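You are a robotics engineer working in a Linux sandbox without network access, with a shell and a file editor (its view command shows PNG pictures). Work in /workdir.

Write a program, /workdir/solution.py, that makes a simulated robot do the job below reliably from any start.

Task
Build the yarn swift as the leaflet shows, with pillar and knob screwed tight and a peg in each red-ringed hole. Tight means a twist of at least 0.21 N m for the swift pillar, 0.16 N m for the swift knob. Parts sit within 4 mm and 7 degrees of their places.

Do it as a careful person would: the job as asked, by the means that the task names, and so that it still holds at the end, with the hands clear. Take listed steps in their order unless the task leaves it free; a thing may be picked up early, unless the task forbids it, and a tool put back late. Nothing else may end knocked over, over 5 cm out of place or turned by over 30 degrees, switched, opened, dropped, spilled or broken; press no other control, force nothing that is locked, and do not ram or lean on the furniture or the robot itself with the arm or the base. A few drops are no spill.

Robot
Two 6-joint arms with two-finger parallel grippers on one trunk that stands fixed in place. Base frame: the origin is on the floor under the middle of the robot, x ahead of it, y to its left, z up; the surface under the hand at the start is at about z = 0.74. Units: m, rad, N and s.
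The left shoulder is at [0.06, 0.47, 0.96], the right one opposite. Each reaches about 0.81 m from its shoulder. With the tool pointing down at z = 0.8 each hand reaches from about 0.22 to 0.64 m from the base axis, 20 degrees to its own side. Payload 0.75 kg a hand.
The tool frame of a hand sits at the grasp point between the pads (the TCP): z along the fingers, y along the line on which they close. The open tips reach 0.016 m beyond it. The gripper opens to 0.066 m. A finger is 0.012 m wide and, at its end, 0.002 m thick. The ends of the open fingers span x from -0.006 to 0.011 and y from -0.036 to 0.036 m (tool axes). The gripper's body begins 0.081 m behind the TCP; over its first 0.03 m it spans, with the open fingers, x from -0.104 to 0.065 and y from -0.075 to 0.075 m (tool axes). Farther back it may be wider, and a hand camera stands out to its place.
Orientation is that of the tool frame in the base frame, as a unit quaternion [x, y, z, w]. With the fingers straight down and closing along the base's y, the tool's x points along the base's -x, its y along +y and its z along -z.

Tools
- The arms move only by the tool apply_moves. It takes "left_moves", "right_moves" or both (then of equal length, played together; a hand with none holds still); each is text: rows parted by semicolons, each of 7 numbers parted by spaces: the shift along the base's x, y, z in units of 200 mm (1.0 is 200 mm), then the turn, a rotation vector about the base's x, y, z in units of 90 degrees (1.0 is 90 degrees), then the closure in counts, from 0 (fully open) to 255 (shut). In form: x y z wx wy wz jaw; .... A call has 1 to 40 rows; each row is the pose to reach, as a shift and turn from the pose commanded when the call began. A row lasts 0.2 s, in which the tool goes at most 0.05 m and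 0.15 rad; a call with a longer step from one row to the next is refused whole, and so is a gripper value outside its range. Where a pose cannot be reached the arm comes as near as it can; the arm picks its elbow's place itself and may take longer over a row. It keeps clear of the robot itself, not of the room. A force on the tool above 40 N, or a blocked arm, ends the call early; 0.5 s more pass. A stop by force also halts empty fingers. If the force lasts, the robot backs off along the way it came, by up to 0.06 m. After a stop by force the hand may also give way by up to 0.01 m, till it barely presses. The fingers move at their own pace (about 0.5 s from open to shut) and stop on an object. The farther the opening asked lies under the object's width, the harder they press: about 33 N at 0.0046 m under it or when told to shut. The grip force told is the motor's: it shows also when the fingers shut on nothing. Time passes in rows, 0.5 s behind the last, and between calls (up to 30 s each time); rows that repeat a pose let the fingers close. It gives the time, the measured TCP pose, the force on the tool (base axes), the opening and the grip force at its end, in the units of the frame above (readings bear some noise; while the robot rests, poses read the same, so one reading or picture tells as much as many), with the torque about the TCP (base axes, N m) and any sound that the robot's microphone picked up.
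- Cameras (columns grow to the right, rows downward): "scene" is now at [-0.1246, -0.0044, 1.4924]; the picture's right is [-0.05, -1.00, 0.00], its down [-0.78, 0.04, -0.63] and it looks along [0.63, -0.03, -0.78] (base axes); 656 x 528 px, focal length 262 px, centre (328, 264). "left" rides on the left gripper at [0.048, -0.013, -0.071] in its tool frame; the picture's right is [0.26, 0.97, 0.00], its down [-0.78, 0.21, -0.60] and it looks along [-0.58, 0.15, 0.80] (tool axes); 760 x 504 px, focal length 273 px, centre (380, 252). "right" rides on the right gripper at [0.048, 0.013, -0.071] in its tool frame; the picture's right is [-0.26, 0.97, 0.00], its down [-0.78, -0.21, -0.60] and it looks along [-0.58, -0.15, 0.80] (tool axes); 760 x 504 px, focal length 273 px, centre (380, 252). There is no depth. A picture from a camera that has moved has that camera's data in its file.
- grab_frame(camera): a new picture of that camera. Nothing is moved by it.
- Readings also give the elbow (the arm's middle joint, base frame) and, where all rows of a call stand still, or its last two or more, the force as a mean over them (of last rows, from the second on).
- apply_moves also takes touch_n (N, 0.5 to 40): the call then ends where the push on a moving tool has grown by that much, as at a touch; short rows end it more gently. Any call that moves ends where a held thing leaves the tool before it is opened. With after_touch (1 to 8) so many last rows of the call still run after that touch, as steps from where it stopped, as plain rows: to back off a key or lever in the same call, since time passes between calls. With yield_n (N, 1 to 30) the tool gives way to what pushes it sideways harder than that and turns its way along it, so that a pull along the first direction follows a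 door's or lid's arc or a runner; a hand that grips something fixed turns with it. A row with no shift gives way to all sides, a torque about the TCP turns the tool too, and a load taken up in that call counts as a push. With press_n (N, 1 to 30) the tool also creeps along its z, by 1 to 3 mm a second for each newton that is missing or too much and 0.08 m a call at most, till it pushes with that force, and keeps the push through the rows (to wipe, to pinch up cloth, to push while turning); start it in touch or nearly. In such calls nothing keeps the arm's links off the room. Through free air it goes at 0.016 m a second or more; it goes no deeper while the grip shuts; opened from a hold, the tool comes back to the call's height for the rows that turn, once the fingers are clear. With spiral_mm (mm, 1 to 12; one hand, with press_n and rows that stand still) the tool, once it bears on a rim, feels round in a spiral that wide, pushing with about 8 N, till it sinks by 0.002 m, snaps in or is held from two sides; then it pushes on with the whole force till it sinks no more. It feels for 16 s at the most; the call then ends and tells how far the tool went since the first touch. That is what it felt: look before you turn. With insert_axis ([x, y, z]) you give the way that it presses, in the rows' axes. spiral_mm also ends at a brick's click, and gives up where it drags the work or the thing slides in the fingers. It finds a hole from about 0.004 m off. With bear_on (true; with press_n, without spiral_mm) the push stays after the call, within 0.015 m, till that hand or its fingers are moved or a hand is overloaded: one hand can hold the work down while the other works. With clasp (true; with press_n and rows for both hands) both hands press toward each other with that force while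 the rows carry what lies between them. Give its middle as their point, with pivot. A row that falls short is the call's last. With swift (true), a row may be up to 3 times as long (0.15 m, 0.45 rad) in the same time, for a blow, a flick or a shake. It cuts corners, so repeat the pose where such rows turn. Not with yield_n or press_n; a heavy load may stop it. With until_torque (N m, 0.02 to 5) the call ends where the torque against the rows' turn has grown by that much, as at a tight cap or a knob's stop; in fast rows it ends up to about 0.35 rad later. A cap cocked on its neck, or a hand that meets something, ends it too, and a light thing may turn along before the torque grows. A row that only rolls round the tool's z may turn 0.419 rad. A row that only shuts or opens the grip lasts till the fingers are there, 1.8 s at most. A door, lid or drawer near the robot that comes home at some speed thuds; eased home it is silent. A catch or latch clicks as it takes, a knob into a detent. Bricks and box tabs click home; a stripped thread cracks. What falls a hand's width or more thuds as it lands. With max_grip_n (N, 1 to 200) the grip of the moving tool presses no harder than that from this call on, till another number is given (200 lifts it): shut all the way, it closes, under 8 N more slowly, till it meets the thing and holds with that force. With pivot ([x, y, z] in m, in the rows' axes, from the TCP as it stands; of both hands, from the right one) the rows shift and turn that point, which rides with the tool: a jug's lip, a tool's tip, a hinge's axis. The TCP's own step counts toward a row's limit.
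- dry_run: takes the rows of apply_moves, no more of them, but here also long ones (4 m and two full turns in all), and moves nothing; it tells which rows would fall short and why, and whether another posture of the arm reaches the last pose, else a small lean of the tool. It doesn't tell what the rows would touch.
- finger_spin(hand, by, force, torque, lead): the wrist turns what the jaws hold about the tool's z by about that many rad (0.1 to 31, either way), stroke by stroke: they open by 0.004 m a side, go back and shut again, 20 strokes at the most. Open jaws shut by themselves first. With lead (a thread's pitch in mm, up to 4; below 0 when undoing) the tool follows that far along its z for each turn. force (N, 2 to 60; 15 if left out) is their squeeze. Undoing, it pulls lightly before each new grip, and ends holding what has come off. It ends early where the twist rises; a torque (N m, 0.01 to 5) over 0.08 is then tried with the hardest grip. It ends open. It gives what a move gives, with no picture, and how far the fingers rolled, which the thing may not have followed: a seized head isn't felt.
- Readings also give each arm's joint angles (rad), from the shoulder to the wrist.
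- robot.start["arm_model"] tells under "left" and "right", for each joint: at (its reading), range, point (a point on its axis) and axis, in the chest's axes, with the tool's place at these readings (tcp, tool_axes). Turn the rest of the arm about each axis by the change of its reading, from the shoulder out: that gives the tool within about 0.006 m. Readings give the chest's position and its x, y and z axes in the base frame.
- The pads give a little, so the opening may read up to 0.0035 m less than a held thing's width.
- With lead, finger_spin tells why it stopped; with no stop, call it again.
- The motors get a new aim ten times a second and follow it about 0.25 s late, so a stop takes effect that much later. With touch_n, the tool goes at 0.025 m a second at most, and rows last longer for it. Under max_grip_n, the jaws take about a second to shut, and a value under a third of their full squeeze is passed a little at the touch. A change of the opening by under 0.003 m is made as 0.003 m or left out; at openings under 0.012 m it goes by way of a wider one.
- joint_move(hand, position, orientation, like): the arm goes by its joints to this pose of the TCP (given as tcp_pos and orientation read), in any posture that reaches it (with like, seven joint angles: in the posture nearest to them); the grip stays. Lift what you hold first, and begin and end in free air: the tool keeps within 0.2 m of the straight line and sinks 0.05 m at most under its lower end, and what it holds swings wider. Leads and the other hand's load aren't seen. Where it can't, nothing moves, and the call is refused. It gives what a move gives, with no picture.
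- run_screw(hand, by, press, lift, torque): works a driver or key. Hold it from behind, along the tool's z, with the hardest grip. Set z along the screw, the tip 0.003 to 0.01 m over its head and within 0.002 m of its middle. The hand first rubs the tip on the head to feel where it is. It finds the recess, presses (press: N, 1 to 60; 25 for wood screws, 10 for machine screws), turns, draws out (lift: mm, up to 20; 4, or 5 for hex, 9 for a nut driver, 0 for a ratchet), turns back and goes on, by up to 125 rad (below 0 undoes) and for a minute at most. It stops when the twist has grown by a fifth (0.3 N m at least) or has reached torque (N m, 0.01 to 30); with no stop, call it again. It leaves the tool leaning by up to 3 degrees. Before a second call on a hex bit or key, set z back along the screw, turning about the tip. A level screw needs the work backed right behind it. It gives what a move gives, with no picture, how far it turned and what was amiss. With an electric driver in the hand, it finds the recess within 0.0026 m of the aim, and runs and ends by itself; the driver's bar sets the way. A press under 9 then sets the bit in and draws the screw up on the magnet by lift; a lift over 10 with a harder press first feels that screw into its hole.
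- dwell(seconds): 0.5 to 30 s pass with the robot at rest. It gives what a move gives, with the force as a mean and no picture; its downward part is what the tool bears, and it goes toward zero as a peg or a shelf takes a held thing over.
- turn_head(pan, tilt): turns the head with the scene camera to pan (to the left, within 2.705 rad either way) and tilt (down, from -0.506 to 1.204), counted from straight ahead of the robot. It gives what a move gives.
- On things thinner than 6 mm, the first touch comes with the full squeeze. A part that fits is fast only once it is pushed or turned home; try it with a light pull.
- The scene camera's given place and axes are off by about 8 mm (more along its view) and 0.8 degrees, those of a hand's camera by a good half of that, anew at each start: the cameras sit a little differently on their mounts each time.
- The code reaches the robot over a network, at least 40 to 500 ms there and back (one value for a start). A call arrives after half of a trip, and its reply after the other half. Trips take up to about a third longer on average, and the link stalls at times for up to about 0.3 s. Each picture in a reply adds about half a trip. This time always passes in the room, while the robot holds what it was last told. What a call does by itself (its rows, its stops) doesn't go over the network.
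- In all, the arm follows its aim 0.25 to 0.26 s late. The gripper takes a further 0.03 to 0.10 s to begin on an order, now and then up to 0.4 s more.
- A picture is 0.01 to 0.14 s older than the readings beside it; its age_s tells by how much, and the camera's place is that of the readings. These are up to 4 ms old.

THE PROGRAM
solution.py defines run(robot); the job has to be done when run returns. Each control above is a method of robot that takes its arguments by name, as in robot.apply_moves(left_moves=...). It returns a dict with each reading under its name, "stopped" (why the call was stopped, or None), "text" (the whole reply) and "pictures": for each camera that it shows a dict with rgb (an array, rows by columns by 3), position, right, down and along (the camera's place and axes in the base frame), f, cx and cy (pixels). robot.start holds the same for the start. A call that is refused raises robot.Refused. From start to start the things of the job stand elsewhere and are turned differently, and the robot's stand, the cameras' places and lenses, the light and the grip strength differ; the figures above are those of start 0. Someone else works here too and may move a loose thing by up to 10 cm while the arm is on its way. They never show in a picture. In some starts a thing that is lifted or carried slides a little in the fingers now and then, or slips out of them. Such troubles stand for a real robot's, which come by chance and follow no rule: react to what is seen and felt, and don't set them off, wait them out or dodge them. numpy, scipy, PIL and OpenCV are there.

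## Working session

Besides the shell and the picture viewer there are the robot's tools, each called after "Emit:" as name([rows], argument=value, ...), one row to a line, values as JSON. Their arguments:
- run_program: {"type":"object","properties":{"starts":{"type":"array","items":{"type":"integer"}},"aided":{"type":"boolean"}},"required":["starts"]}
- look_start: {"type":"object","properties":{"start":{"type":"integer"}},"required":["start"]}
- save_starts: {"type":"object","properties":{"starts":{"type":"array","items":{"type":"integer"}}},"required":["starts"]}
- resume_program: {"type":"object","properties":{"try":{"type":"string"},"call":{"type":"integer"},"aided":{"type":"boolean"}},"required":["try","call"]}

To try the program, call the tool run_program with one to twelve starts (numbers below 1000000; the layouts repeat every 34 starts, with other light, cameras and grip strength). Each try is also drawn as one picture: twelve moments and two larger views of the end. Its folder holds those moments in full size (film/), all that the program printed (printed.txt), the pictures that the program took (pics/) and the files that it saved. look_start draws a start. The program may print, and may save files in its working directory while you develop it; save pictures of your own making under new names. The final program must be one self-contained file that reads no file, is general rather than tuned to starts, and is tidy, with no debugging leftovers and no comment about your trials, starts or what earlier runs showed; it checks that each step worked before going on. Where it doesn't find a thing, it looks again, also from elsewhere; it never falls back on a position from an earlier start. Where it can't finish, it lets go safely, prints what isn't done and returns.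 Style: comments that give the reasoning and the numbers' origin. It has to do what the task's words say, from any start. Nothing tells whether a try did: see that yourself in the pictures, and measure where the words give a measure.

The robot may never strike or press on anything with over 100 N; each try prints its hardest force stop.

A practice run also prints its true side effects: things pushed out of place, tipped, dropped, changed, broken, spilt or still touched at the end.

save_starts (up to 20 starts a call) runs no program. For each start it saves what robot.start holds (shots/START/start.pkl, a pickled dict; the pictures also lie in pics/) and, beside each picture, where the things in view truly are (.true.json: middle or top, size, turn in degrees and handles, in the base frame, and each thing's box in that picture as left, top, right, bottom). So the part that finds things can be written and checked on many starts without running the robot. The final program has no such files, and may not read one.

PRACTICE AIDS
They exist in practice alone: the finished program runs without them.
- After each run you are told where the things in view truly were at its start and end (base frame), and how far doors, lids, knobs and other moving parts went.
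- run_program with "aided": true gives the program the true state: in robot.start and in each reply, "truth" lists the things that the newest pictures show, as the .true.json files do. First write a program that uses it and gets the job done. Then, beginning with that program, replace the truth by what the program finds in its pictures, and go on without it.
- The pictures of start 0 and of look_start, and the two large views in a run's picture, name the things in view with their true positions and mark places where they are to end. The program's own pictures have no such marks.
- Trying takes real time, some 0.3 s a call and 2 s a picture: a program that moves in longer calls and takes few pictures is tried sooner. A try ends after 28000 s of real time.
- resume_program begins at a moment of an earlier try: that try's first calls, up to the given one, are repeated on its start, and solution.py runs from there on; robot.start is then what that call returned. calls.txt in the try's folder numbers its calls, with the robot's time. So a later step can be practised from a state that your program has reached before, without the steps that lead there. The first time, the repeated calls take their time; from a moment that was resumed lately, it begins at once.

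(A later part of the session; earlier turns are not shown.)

View /workdir/dev/t.png

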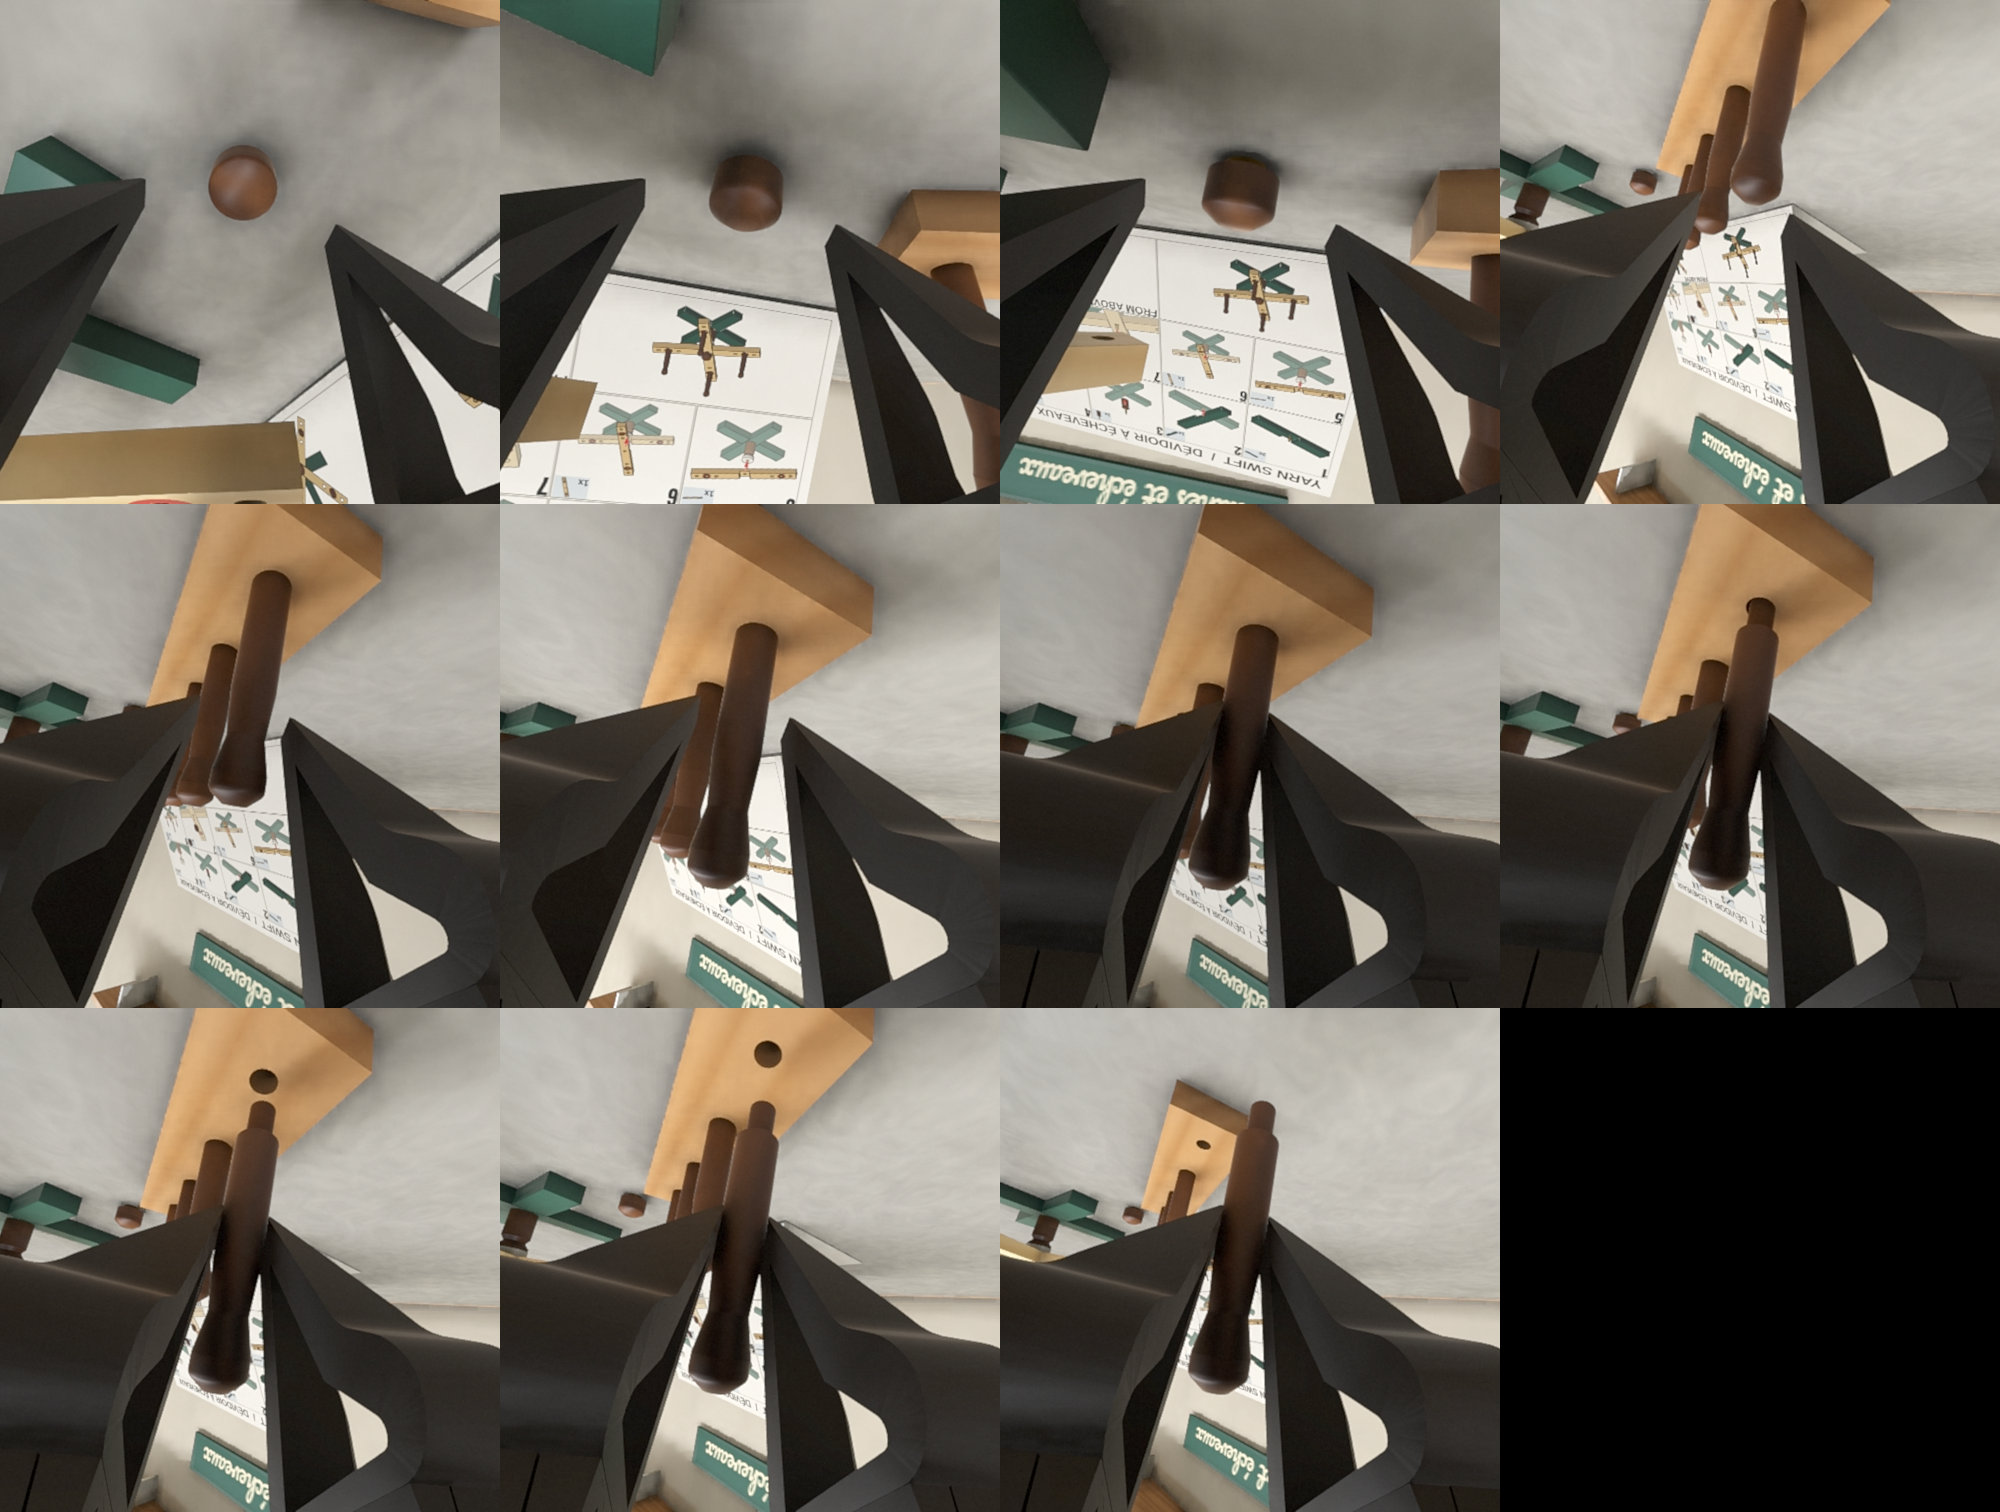

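```bash
cd /workdir; ls; wc -l src/* dev/*.py; cat src/10_geometry.py src/20_shapes.py
```

```text
dev
pics
runs
shots
solution.py
src
start0
   141 src/10_geometry.py
   164 src/20_shapes.py
   305 src/30_vision.py
   183 src/40_arm.py
    68 src/45_parts.py
    77 src/50_cell.py
   106 src/60_plan.py
   102 src/70_skills.py
    78 src/75_fit.py
     3 dev/build.py
     2 dev/colors.py
    16 dev/dv.py
     6 dev/ed.py
    47 dev/ex.py
    83 dev/hook.py
    49 dev/k0.py
    28 dev/lib0.py
    10 dev/mont.py
    16 dev/off.py
    26 dev/prof.py
    34 dev/sk.py
  1224 dev/sol.py
    20 dev/t1.py
    52 dev/t10.py
    19 dev/t11.py
    18 dev/t12.py
    42 dev/t13.py
    13 dev/t14.py
    13 dev/t15.py
    18 dev/t16.py
    16 dev/t17.py
    23 dev/t2.py
    42 dev/t3.py
    24 dev/t4.py
    32 dev/t5.py
    23 dev/t6.py
    37 dev/t7.py
    24 dev/t8.py
     9 dev/t9.py
     9 dev/tile.py
    15 dev/top.py
   131 dev/v0.py
    24 dev/x_pillar.py
  3372 total
import functools
import itertools
from dataclasses import dataclass

import cv2
import numpy as np
from scipy.spatial import ConvexHull
from scipy.spatial.transform import Rotation

MM, DEG = 1e-3, np.pi / 180
X, Y, Z = np.eye(3)
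TABLE = 0.74  # height of the table top, from the task
inv, norm = np.linalg.inv, np.linalg.norm


class Trouble(Exception):
    """A step did not come off; the text says what was seen."""


# ---------------------------------------------------------------- poses
# A pose is a 4 x 4 matrix; a twist is a small shift followed by a rotation vector.

def pose(place=(0, 0, 0), turn=(0, 0, 0)):
    T = np.eye(4)
    T[:3, :3] = cv2.Rodrigues(np.array(turn, float))[0]
    T[:3, 3] = place
    return T


def turned(axis, angle):
    return pose(turn=axis * angle)


def raised(T, height):
    return pose(Z * height) @ T


def nudge(twist):
    return pose(twist[:3], twist[3:])


def twist_of(T):
    return np.r_[T[:3, 3], Rotation.from_matrix(T[:3, :3]).as_rotvec()]


def step_between(A, B):
    """Shift and turn from A to B along the base's axes, as apply_moves counts them."""
    return np.r_[B[:3, 3] - A[:3, 3], twist_of(B @ inv(A))[3:]]


def moved(T, points):
    return points @ np.swapaxes(T[..., :3, :3], -1, -2) + (T[:3, 3] if T.ndim == 2 else T[:, None, :3, 3])


def adjoint(T):
    """Takes a twist in T's own axes to one about the origin of the axes that T is given in."""
    A = np.zeros((6, 6))
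    A[:3, :3] = A[3:, 3:] = T[:3, :3]
    A[:3, 3:] = np.cross(T[:3, 3], T[:3, :3].T).T
    return A


def unit(v):
    return v / (norm(v, axis=-1, keepdims=True) + 1e-12)


def ramp(value, zero, one):
    return np.clip((value - zero) / (one - zero), 0, 1)


def spread(shift, turn):
    """Six standard deviations from millimetres and degrees, one for all axes or one for each."""
    return np.r_[np.ones(3) * shift * MM, np.ones(3) * turn * DEG]


def heading(direction):
    return np.arctan2(direction[1], direction[0])


def wrapped(angle, period=2 * np.pi):
    return (angle + period / 2) % period - period / 2


# ---------------------------------------------------------------- the arms' geometry
# Lengths and ranges are those of robot.start["arm_model"]. Six of the seven listed joints move:
# base, shoulder, elbow, forearm roll, wrist pitch and tool roll. The right arm's side is +1.

UPPER_ARM, FOREARM, HAND_LENGTH, CRANK = 0.3058, 0.300, 0.200, 0.1965


def shoulder(side):
    return np.array([0.06, -0.47 * side, 0.96])


def forward(side, q):
    """The tool's pose at the joint angles q, and each joint's twist about the base's origin."""
    T, twists = pose(shoulder(side)), []
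    for axis, angle, length in ((side * Z, q[0], 0), (Y, q[1] + CRANK, UPPER_ARM), (Y, q[2] - CRANK, FOREARM),
                                (side * Z, q[3], 0), (Y, q[4], HAND_LENGTH), (side * Z, q[5], 0)):
        twists.append(np.r_[T[:3, 3], T[:3, :3] @ axis])
        T = T @ turned(axis, angle) @ pose(Z * length)
    points, axes = np.split(np.array(twists), 2, axis=1)
    return T, np.c_[np.cross(points, axes), axes].T


def linkage(side, q):
    """The tool's poses and the elbow's places for a stack of joint angles."""
    upper, fore = (Rotation.from_euler("ZY", np.c_[side * q[:, 0], pitch]) for pitch in (q[:, 1] + CRANK, q[:, 1] + q[:, 2]))
    hand = fore * Rotation.from_euler("ZYZ", q[:, 3:] * [side, 1, side])
    elbow = shoulder(side) + upper.apply(UPPER_ARM * Z)
    T = np.tile(np.eye(4), (len(q), 1, 1))
    T[:, :3, :3], T[:, :3, 3] = hand.as_matrix(), elbow + fore.apply(FOREARM * Z) + hand.apply(HAND_LENGTH * Z)
    return T, elbow


def backward(side, T):
    """Both sets of joint angles, wrist up and wrist down, for a stack of tool poses.

    Out of reach, the elbow comes out straight."""
    wrist = T[:, :3, 3] - HAND_LENGTH * T[:, :3, 2] - shoulder(side)
    span = norm(wrist, axis=1)
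    bend = np.arccos(np.clip((span ** 2 - UPPER_ARM ** 2 - FOREARM ** 2) / (2 * UPPER_ARM * FOREARM), -1, 1))
    lean = np.arccos(wrist[:, 2] / span) - np.arctan2(FOREARM * np.sin(bend), UPPER_ARM + FOREARM * np.cos(bend))
    yaw = np.arctan2(wrist[:, 1], wrist[:, 0])
    R = np.swapaxes(Rotation.from_euler("ZY", np.c_[yaw, lean + bend]).as_matrix(), 1, 2) @ T[:, :3, :3]
    return np.array([np.c_[side * yaw, lean - CRANK, bend + CRANK, side * np.arctan2(flip * R[:, 1, 2], flip * R[:, 0, 2]),
                           flip * np.arccos(np.clip(R[:, 2, 2], -1, 1)),
                           side * np.arctan2(flip * R[:, 2, 1], -flip * R[:, 2, 0])] for flip in (1, -1)])


def near_angles(side, T, like):
    """The joint angles for each of the poses that are nearest to `like`, without a turn of the roll joints."""
    apart = wrapped(backward(side, T) - like)
    return like + apart[abs(apart).sum(2).argmin(0), np.arange(len(T))]


def tool_pose(place, yaw=0.0, lean=0.0):
    """Fingers down, leaning toward `yaw` by `lean`; the hand's camera is on the side away from `yaw`."""
    return pose(place, Z * yaw) @ turned(Y, np.pi - lean)


# ---------------------------------------------------------------- shapes
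# Sizes are in millimetres, measured in close pictures of the parts and of the fingers.

GREEN, PALE, BROWN, BRASS, WHITE, ORANGE, BLACK = range(7)
SMOOTH, CREASE, MARK = range(3)


def circle(radius, centre, count=32):
    angles = np.arange(count) * 2 * np.pi / count
    radius *= 1 + (np.pi / count) ** 2 / 3  # so that the polygon's mean radius is the one asked for
    return np.c_[radius * np.cos(angles), radius * np.sin(angles), 0 * angles] + centre


def rectangle(x0, x1, y0, y1, z):
    return np.array([(x0, y0, z), (x1, y0, z), (x1, y1, z), (x0, y1, z)], float)


class Shape:
    """Edges to be matched with pictures, and convex solids that hide things and may be bumped into."""

    def __init__(self, paint):
        self.paint = paint
        self.edges = np.zeros((0, 14))  # both ends, both faces' normals, kind, paint
        self.corners, self.planes = [], []

    def add_edges(self, a, b, left, right, kind=None, paint=None):
        a, b, left, right = (v.reshape(-1, 3) for v in np.broadcast_arrays(a, b, left, right))
        kinds = np.where(np.sum(left * right, 1) < 0.5, CREASE, SMOOTH) if kind is None else np.full(len(a), kind)
        rows = np.c_[a * MM, b * MM, left, right, kinds, np.full(len(a), self.paint if paint is None else paint)]
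        convex = np.sum(np.cross(left, right) * (b - a), 1) > 1e-9
        self.edges = np.vstack([self.edges, rows[convex | (kinds == MARK)]])
        return self

    def loft(self, rings, paint=None):
        """A closed surface through rings of points, each counter-clockwise about the way to the next."""
        rings = np.array(rings, float)
        ahead = np.roll(rings, -1, 1)
        sides = unit(np.cross(ahead[1:] - rings[:-1], rings[1:] - ahead[:-1]))
        cap = np.broadcast_to(unit(np.cross(rings[0], ahead[0]).sum(0)), sides[:1].shape)
        faces = np.concatenate([-cap, sides, cap])
        self.add_edges(rings[:-1], rings[1:], np.roll(sides, 1, 1), sides, paint=paint)
        return self.add_edges(rings, ahead, faces[1:], faces[:-1], paint=paint)

    def solid(self, *rings):
        self.corners.append(np.vstack(rings) * MM)
        self.planes.append(np.unique(ConvexHull(self.corners[-1]).equations.round(7), axis=0))
        points = np.vstack(self.corners)
        self.centre = (points.min(0) + points.max(0)) / 2
        self.radius = norm(points - self.centre, axis=1).max()
        return self

    def box(self, x0, x1, y0, y1, z0, z1):
        return self.solid(rectangle(x0, x1, y0, y1, z0), rectangle(x0, x1, y0, y1, z1))

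    def lathe(self, profile, paint=None):
        """A turned part from its (radius, height) outline."""
        for piece in zip(profile, profile[1:]):
            if piece[1][1] > piece[0][1]:
                self.solid(*(circle(r * 0.985, Z * z, 12) for r, z in piece))
        return self.loft([circle(r, Z * z) for r, z in profile], paint)

    def joined(self, other, T):
        """A new shape of this one and the other, which has the pose T in its axes."""
        both = Shape(self.paint)
        placed = np.c_[moved(T, other.edges[:, :3]), moved(T, other.edges[:, 3:6]), other.edges[:, 6:9] @ T[:3, :3].T,
                       other.edges[:, 9:12] @ T[:3, :3].T, other.edges[:, 12:]]
        both.edges = np.vstack([self.edges, placed])
        both.planes = self.planes + [planes @ inv(T) for planes in other.planes]
        return both

    def mark(self, radius, centre, normal=Z):
        ring = circle(radius, centre, 20)[::int(normal[2])]
        return self.add_edges(ring, np.roll(ring, -1, 0), normal, normal, MARK)

    def hides(self, points, eye, margin):
        """Which points the solids, grown by the margin, hide from the eye; all in the shape's own axes."""
        hidden = np.zeros(len(points), bool)
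        for planes in self.planes:
            height = points @ planes[:, :3].T + planes[:, 3] - margin
            rate = (eye - points) @ planes[:, :3].T + 1e-15
            crossing = -height / rate
            hidden |= np.where(rate > 0, crossing, 1).min(1) > np.where(rate < 0, crossing, 0).max(1)
        return hidden

    def balls(self):
        """Points over the surface, a centimetre or so apart, as balls of no radius."""
        points = np.vstack([np.linspace(edge[:3], edge[3:6], 2 + int(norm(edge[3:6] - edge[:3]) / 0.012))
                            for edge in self.edges[self.edges[:, 12] != MARK]])
        points = points[np.unique(np.round(points / 0.009), axis=0, return_index=True)[1]]
        return np.c_[points, np.zeros(len(points))]

    def distance(self, points):
        """A lower bound of each point's distance from the shape, negative inside."""
        return np.min([(points @ planes[:, :3].T + planes[:, 3]).max(-1) for planes in self.planes], 0)


def notched_bar(paint, length, width, height, notch_up, play, chamfer):
    end, wall = length / 2, width / 2 + play
    half = [(end, 0), (end, height), (wall + chamfer, height), (wall, height - chamfer), (wall, height / 2)]
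    outline = half + [(-x, z) for x, z in half[::-1]]
    if not notch_up:
        outline = [(x, height - z) for x, z in outline[::-1]]
    bar = Shape(paint).loft([[(x, y, z) for x, z in outline] for y in (width / 2, -width / 2)])
    floor = 0 if notch_up else height / 2
    bar.box(-end, end, -width / 2, width / 2, floor, floor + height / 2)
    for x0, x1 in ((-end, -wall - chamfer / 2), (wall + chamfer / 2, end)):
        bar.box(x0, x1, -width / 2, width / 2, 0, height)
    return bar


def swift_arm(notch_up):
    arm = notched_bar(PALE, 320, 30, 18, notch_up, 0.4, 1.5).mark(4.4, (0, 0, 9 if notch_up else 18))
    for sign in (-1, 1):
        for radius, x in ((5.1, 85), (5.1, 114), (5.1, 143), (11.3, 114)):
            arm.mark(radius, (sign * x, 0, 18))
    return arm


# A finger's sections (x from, x to, inner y, outer y, z) in the tool's axes, with y counted from its pad.
FINGER = np.array([(-1.6, 8.4, 0, 1.55, 14.7), (-12, 14.5, 2.8, 14.7, -15.3), (-20.7, 19.6, 5.2, 25.6, -40.3),
                   (-28, 32, 4, 26, -53), (-28, 32, 4, 26, -62), (-22, 29, 4, 26, -78)])


def finger_rings(sections, sign, width):
    return [rectangle(x0, x1, *sorted(sign * (y + width / MM / 2) for y in (y0, y1)), z) for x0, x1, y0, y1, z in sections]


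def fingers_shape(width):
    """Both fingers at this opening. Only the straight edges of the tips are matched with pictures."""
    fingers = Shape(BLACK)
    for sign in (-1, 1):
        rings = finger_rings(FINGER, sign, width)
        fingers.loft(rings[1::-1]).solid(*rings[:3]).solid(*rings[2:])
    fingers.edges = fingers.edges[fingers.edges[:, 5] > 0]
    fingers.edges[:, 12] = SMOOTH
    return fingers


@functools.lru_cache(maxsize=200)
def hand_balls(side, width):
    """Balls (x, y, z, radius) that cover the hand: fingers, rail, camera, the block opposite it, motor and wrist."""
    heights = (14.7, 7, -2, -12, -22, -32, -43, -55, -67)
    sections = np.array([np.interp(-np.array(heights), -FINGER[:, 4], column) for column in FINGER.T]).T
    rings = np.array([finger_rings(sections, sign, width) for sign in (-1, 1)])
    points = np.concatenate([rings, (rings + np.roll(rings, 1, 2))[:, :, 1::2] / 2], 2).reshape(-1, 3)
    body = ([(x, y, -88, 14) for x in (-10, 10) for y in range(-64, 65, 16)]
            + [(54, 13 * side, -83, 15), (35, 10 * side, -87, 8), (-55, 0, -122, 22), (-8, 0, -115, 38)]
            + [(x, y, -118, 24) for x in (-98, -78) for y in (-10, 10)] + [(0, 0, z, 45) for z in (-160, -200)])
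    return np.vstack([np.c_[points, 0 * points[:, 0]], body]) * MM


STUDDED_FOOT = notched_bar(GREEN, 240, 36, 22, True, 0.5, 2).lathe([(3, 11), (3, 33), (2, 34)], BRASS)
CROSS_FOOT = notched_bar(GREEN, 240, 36, 22, False, 0.5, 2).mark(3.8, (0, 0, 22))
LOWER_BAR, UPPER_BAR = swift_arm(True), swift_arm(False)
PILLAR = (Shape(BROWN).lathe([(15, 0), (15, 34), (11, 40), (16, 45.8), (16, 50)])
          .lathe([(4, 50), (4, 77.4), (2.9, 78.4), (2.9, 87.5), (2, 89.3)], BRASS))
RING = Shape(WHITE).lathe([(17, 0), (17, 9)]).mark(4.3, (0, 0, 9))
KNOB = Shape(BROWN).lathe([(13, 0), (13, 12), (14, 17), (11.5, 21), (5, 24)])
PEG = Shape(BROWN).lathe([(4.8, 0), (4.8, 16), (7.5, 16), (7.5, 60), (6, 77), (9, 88), (9, 94), (5, 99)])
BLOCK = Shape(ORANGE).loft([rectangle(-100, 100, -30, 30, z) for z in (0, 20)]).box(-100, 100, -30, 30, 0, 20)
LEAFLET = Shape(WHITE).loft([[(x, -96, 0), (x, 96, 0), (x, 0, 265)] for x in (-210, 210)]).solid(
    rectangle(-210, 210, -96, 96, 0), rectangle(-210, 210, -3, 3, 265))
```

```bash
cd /workdir; cat src/30_vision.py
```

```text
# ---------------------------------------------------------------- pictures

def camera_pose(picture):
    T = pose(picture["position"])
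    T[:3, :3] = Rotation.from_matrix(np.c_[picture["right"], picture["down"], picture["along"]]).as_matrix()
    return T


def read(image, pixels):
    pixels = pixels.astype(np.float32)
    return cv2.remap(image, pixels[..., 0], pixels[..., 1], cv2.INTER_LINEAR, borderMode=cv2.BORDER_REPLICATE)


class View:
    """A picture, and for each paint a map of how well each pixel's colour agrees with it."""

    def __init__(self, picture):
        self.focal, self.middle = picture["f"], np.array([picture["cx"], picture["cy"]]) - 0.5
        self.size = np.array(picture["rgb"].shape[1::-1])
        image = cv2.GaussianBlur(picture["rgb"].astype(np.float32), (0, 0), 0.6) + 4
        # The grey table fills most of any picture, so it sets the white balance and the exposure.
        some = image[::4, ::4].reshape(-1, 3)
        some = some[(some.mean(1) > 45) & (some.max(1) < 250)]
        tints, tint = np.log(some[:, ::2] / some[:, 1:2]), np.zeros(2)
        for width in (0.3, 0.2, 0.1, 0.06):
            grey = np.argsort(norm(tints - tint, axis=1))[:max(200, np.sum(norm(tints - tint, axis=1) < width))]
            tint = np.median(tints[grey], 0)
        self.image = image / (np.exp([tint[0], 0, tint[1]]) * np.median(some[grey, 1])).astype(np.float32)
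        red, blue = (np.log(self.image[..., k] / self.image[..., 1]) for k in (0, 2))
        light = self.image.mean(2)
        self.neutral = ramp(np.hypot(red, blue), 0.2, 0.1)
        around = cv2.resize(cv2.medianBlur(cv2.resize(light * 100, None, fx=0.125, fy=0.125).astype(np.uint8), 25),
                            tuple(self.size.tolist())) / np.float32(100)
        self.paints = [ramp(red, -0.05, -0.2),
                       ramp(blue, -0.12, -0.25) * ramp(red, 0.35, 0.25) * ramp(light, 0.3, 0.45),
                       ramp(red, 0.13, 0.28) * ramp(red + blue, -0.17, 0.0) * ramp(light, 0.95, 0.65),
                       ramp(red + blue, -0.15, -0.35),
                       self.neutral * ramp(light / np.maximum(around, 0.6), 1.05, 1.25),
                       ramp(red, 0.1, 0.2) * ramp(blue, -0.15, -0.28) * ramp(light, 0.15, 0.3),
                       ramp(light, 0.45, 0.3) * ramp(np.hypot(red, blue), 0.35, 0.2)]
        self.light, self.red, self.blue = light, red, blue

    def project(self, points):
        return points[..., :2] / np.maximum(points[..., 2:], MM) * self.focal + self.middle

    def shows(self, points, border=4):
        pixels = self.project(points)
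        return (points[..., 2] > 0.02) & ((pixels > border) & (pixels < self.size - 1 - border)).all(-1)

    def paint(self, paints, pixels, maps=None):
        """Row by row, the agreement of the pixels with that row's paint."""
        values = np.zeros(pixels.shape[:2], np.float32)
        for paint in np.unique(paints):
            values[paints == paint] = read((maps or self.paints)[paint], pixels[paints == paint])
        return values


class Outline:
    """Points along those edges of a shape that the camera sees, with T the shape's pose in the camera's axes."""

    def __init__(self, view, shape, T, others, most=260):
        eye = inv(T)[:3, 3]
        sight = eye - shape.edges[:, :3]
        left, right = (np.sum(shape.edges[:, k:k + 3] * sight, 1) > 0 for k in (6, 9))
        seen = (left != right) | (left & right & (shape.edges[:, 12] != SMOOTH))
        edges, rim = shape.edges[seen], (left != right)[seen]
        along = edges[:, 3:6] - edges[:, :3]
        pixels = norm(along, axis=1) * view.focal / norm(sight[seen] - along / 2, axis=1)
        ends = np.cumsum(pixels * np.where(edges[:, 12] == MARK, 1.5, 1))
        gap = max(2.0, ends[-1] / 3 / most)
        spots = np.arange(gap / 2, ends[-1], gap)
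        index = np.searchsorted(ends, spots)
        edges, rim, along = edges[index], rim[index], along[index]
        points = edges[:, 3:6] - along * ((ends[index] - spots) / np.diff(ends, prepend=0)[index])[:, None]
        keep = np.flatnonzero(view.shows(moved(T, points)))
        keep = keep[~shape.hides(points[keep], eye, -0.25 * MM)]
        for other, place, margin in others:
            here = moved(T, points[keep])
            near = norm(np.cross(unit(here), moved(place, other.centre)), axis=1) < other.radius + margin
            if near.any():
                back = inv(place)
                keep = np.delete(keep, np.flatnonzero(near)[other.hides(moved(back, here[near]), back[:3, 3], margin)])
        keep = keep[::1 + len(keep) // (2 * most)]
        self.points, self.rim, self.paints = points[keep], rim[keep], edges[keep, 13].astype(int)
        self.plain = np.where(self.rim | (edges[keep, 12] == MARK), 1, 0.2)  # creases are often too faint to see
        here = moved(T, self.points)
        self.pixels = view.project(here)
        # How each pixel moves with a twist of the shape.
        slope = (np.eye(3)[:2] - here[:, :2, None] / here[:, 2, None, None] * Z) * view.focal / here[:, 2, None, None]
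        slope = slope @ T[:3, :3]
        self.flow = np.concatenate([slope, np.cross(self.points[:, None], slope)], 2)
        self.normals = unit(np.einsum("nij,nj->ni", slope, along[keep])[:, ::-1] * [1, -1])
        outward = np.einsum("nij,nj,ni->n", slope, edges[keep, 6:9] + edges[keep, 9:12], self.normals)
        self.normals *= np.where(self.rim & (outward < 0), -1, 1)[:, None]
        self.across = np.einsum("ni,nij->nj", self.normals, self.flow)

    def doubt(self, covariance):
        """How far, in pixels, the outline may lie from where it is drawn (one standard deviation)."""
        return np.sqrt(np.percentile(np.sum(self.across @ covariance * self.across, 1), 90))

    def importance(self, covariance):
        """A weight for each point: a bar's short end tells what its long sides cannot."""
        rows = self.across * np.sqrt(self.plain)[:, None]
        leverage = np.sum(rows @ inv(rows.T @ rows + 10 * inv(covariance)) * rows, 1)
        return np.clip(leverage / leverage.mean(), 0, 6) + 0.4 * self.rim


def rough_match(view, outline, covariance, seed):
    """The likely twist that has the shape's paint inside its rim and not outside, by narrowing random trials."""
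    shares = np.cumsum(outline.importance(covariance) * outline.rim)
    rim = np.searchsorted(shares, (np.arange(80) + 0.5) / 80 * shares[-1])
    random, root = np.random.default_rng(seed), np.linalg.cholesky(covariance)
    trials = random.normal(size=(1500, 6)) * 1.3
    for width in np.geomspace(np.clip(outline.doubt(covariance) / 4, 1.5, 5), 1.5, 4):
        maps = {paint: cv2.GaussianBlur(view.paints[paint], (0, 0), width * 0.7) for paint in set(outline.paints)}
        pixels = outline.pixels[rim, None] + np.einsum("nij,kj->nki", outline.flow[rim], trials @ root.T, optimize=True)
        inner, outer = (view.paint(outline.paints[rim], pixels + side * width * outline.normals[rim, None], maps)
                        for side in (-1, 1))
        best = trials[np.argsort(0.004 * np.sum(trials ** 2, 1) - (inner - 0.8 * outer).mean(0))[:12]]
        trials = np.repeat(best, 60, 0) + random.normal(size=(720, 6)) * min(0.5, width / outline.doubt(covariance))
        trials[::60] = best
    return root @ best[0]


def find_edges(view, outline, reach):
    """For each point of the outline: how far along its normal the picture's edge lies, and how surely."""
    steps = np.arange(-reach - 2.5, reach + 2.6, 0.5)
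    pixels = outline.pixels[:, None] + steps[:, None] * outline.normals[:, None]
    colours, paint = read(view.image, pixels), view.paint(outline.paints, pixels)
    steps, inner, outer = steps[5:-5], paint[:, :-10], paint[:, 10:]
    contrast = norm(colours[:, 6:-4] - colours[:, 4:-6], axis=2)
    peak = np.zeros(contrast.shape, bool)
    peak[:, 1:-1] = (contrast[:, 1:-1] >= contrast[:, :-2]) & (contrast[:, 1:-1] > contrast[:, 2:])
    doubt = 0.1 if reach > 4 else 0.5  # close by, the edge's place counts for more than its colours
    fitting = np.where(outline.rim[:, None], (doubt + inner) * (1 + doubt - outer) / (1 + doubt) ** 2,
                       (doubt + np.maximum(inner, outer)) / (1 + doubt))
    strength = contrast ** 2 / (contrast ** 2 + 0.06 ** 2)  # the table's mottle stays under 0.03
    score = peak * (contrast > 0.035) * strength * fitting * np.exp(-0.5 * (steps / reach) ** 2)
    rows, best = np.arange(len(score)), np.clip(score.argmax(1), 1, len(steps) - 2)
    before, top, after = (contrast[rows, best + k] for k in (-1, 0, 1))
    offset = steps[best] + np.clip(0.25 * (before - after) / np.minimum(before - 2 * top + after, -1e-9), -0.5, 0.5)
    weight = strength[rows, best] * np.sqrt(fitting[rows, best]) * (score[rows, best] > 0.03)
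    return offset, weight, np.where(outline.rim, inner[rows, best], np.maximum(inner, outer)[rows, best])


@dataclass
class Match:
    T: np.ndarray  # the shape's pose in the camera's axes
    information: np.ndarray  # what the picture tells about a twist of it
    support: float  # share of the outline that lies on an edge of the picture
    weakest: float  # the same among those edges that fix the shape along one of its axes, for the worst axis
    colour: float  # share that has the right paint beside it
    surprise: float  # distance from the expected pose, in standard deviations

    def merit(self):
        return 0.7 * self.support + 0.3 * self.weakest + 0.2 * (self.colour - 0.8) - 0.004 * self.surprise ** 2


def fit_edges(view, shape, T, reaches, expected, covariance, others):
    """Draws the shape from the pose T onto the picture's edges, seeking them ever less far away."""
    stiffness = inv(covariance)
    for reach in reaches:
        outline = Outline(view, shape, T, others)
        if outline.rim.sum() < 12:
            return None
        offset, weight, colour = find_edges(view, outline, reach)
        weight = weight * (outline.rim | (reach < 5))
        drift, twist = twist_of(inv(expected) @ T), np.zeros(6)
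        for scale in np.geomspace(reach / 2, max(0.4, reach / 6), 5):
            # Neighbouring points err alike, so each counts as if good to a pixel only.
            trust = weight / (1 + ((offset - outline.across @ twist) / scale) ** 2) / np.clip(scale, 1, 2) ** 2
            information = outline.across.T @ (outline.across * trust[:, None])
            twist = np.linalg.solve(information + stiffness, outline.across.T @ (trust * offset) - stiffness @ drift)
        T = T @ nudge(twist)
    near = max(0.9, 0.3 * MM * view.focal / norm(moved(T, outline.points.mean(0))))
    on_edge = (weight > 0) & (abs(offset - outline.across @ twist) < near)
    share, drift = outline.importance(covariance), twist_of(inv(expected) @ T)
    fixing = unit(outline.across[:, :3]) ** 2 * outline.plain[:, None]
    weakest = np.min(on_edge @ fixing[:, :2] / (fixing[:, :2].sum(0) + 0.5))
    return Match(T, information, np.average(on_edge, weights=share), weakest, np.average(colour, weights=share),
                 np.sqrt(drift @ stiffness @ drift))


def match_shape(view, shape, expected, covariance, others):
    """The best of a few fits of the shape to the picture. None if too little of it is in view."""
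    outline = Outline(view, shape, expected, others)
    if outline.rim.sum() < 12:
        return None
    doubt, matches = outline.doubt(covariance), []
    for attempt in range(4 if doubt > 2.5 else 2):
        reach = np.clip(doubt * (1, 3)[attempt % 2] + 2, 3, (6, 20)[attempt % 2])
        reaches = np.r_[np.geomspace(reach, 2, 2 + int(2 * np.log(reach / 2))), 2]
        start = expected @ nudge(rough_match(view, outline, covariance, attempt)) if doubt > 2.5 else expected
        matches += filter(None, [fit_edges(view, shape, start, reaches, expected, covariance, others)])
        if matches and matches[-1].merit() > 0.88:
            break
    return max(matches, key=Match.merit, default=None)


# ---------------------------------------------------------------- what is believed to be where

class Belief:
    """One Kalman filter over the errors of the joints, of the cameras' mounts and of the things' poses."""

    def __init__(self, size=240):
        self.x, self.P, self.used = np.zeros(size), np.zeros((size, size)), 0

    def reserve(self, sigma):
        index = slice(self.used, self.used + len(sigma))
        self.used += len(sigma)
        self.restart(index, np.diag(np.square(sigma)))
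        return index

    def restart(self, index, covariance):
        self.x[index] = self.P[index] = self.P[:, index] = 0
        self.P[index, index] = covariance

    def measure(self, rows, misses, sigma):
        gain = self.P @ rows.T @ inv(rows @ self.P @ rows.T + np.diag(np.square(sigma)))
        self.x += gain @ misses
        self.shrink(gain @ rows @ self.P)

    def shrink(self, amount):
        self.P -= (amount + amount.T) / 2

    def relative(self, frame, base):
        """The frame's pose in the base's axes, and the twist of it that each error causes."""
        T = frame.pose()
        return inv(base.pose()) @ T, adjoint(inv(T)) @ (frame.twists() - base.twists())

    def expect(self, frame, camera):
        """Where the camera should see the frame; one picture is trusted to 0.15 mm and 0.1 degrees at best."""
        T, rows = self.relative(frame, camera)
        floor = spread(0.1 + 0.6 * norm(T[:3, 3]), 0.1) ** 2
        return T, rows, rows @ self.P @ rows.T + np.diag(floor)

    def absorb(self, frame, camera, match):
        before = self.x.copy()
        for _ in range(3):
            T, rows, covariance = self.expect(frame, camera)
            miss = twist_of(inv(T) @ match.T) + rows @ (self.x - before)
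            self.x = before + self.P @ rows.T @ np.linalg.solve(covariance, miss)
        joint = match.information @ inv(np.eye(6) + covariance @ match.information)
        self.shrink(self.P @ rows.T @ joint @ rows @ self.P)


class Room:
    """The base frame, on which every chain of frames ends."""

    def __init__(self, belief):
        self.belief = belief

    def pose(self):
        return np.eye(4)

    def twists(self):
        return np.zeros((6, len(self.belief.x)))


class Frame:
    """A pose that is known only so well and rides on a parent: the room, a hand or another frame."""

    def __init__(self, parent, local, sigma):
        self.belief, self.parent, self.rest = parent.belief, parent, local
        self.index = self.belief.reserve(sigma)

    def local(self):
        return self.rest @ nudge(self.belief.x[self.index])

    def pose(self):
        return self.parent.pose() @ self.local()

    def twists(self):
        twists = self.parent.twists()
        twists[:, self.index] += adjoint(self.pose())
        return twists

    def covariance(self, sigma, axes):
        back = np.kron(np.eye(2), self.pose()[:3, :3].T @ axes.pose()[:3, :3])
        return back @ np.diag(np.square(sigma)) @ back.T

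    def put(self, parent, local, sigma):
        """Forgets what was known. The new doubt is given along the parent's axes."""
        self.parent, self.rest = parent, local
        self.belief.x[self.index] = 0
        self.belief.restart(self.index, self.covariance(sigma, parent))

    def loosen(self, sigma, axes=None):
        self.belief.P[self.index, self.index] += self.covariance(sigma, axes or self.parent)

    def hand_over(self, parent):
        """Lets the frame ride on another parent from where it is now."""
        self.rest, rows = self.belief.relative(self, parent)
        self.parent = parent
        self.belief.x[self.index] = 0
        self.belief.P[self.index] = rows @ self.belief.P
        self.belief.P[:, self.index] = self.belief.P @ rows.T

    def pin(self, point, direction, value, sigma):
        """Tells the filter how far along one of the parent's directions a point of the frame lies."""
        T, rows = self.belief.relative(self, self.parent)
        own = direction @ T[:3, :3]
        self.belief.measure(np.r_[own, np.cross(point, own)][None] @ rows, [value - direction @ moved(T, point)], [sigma])
```

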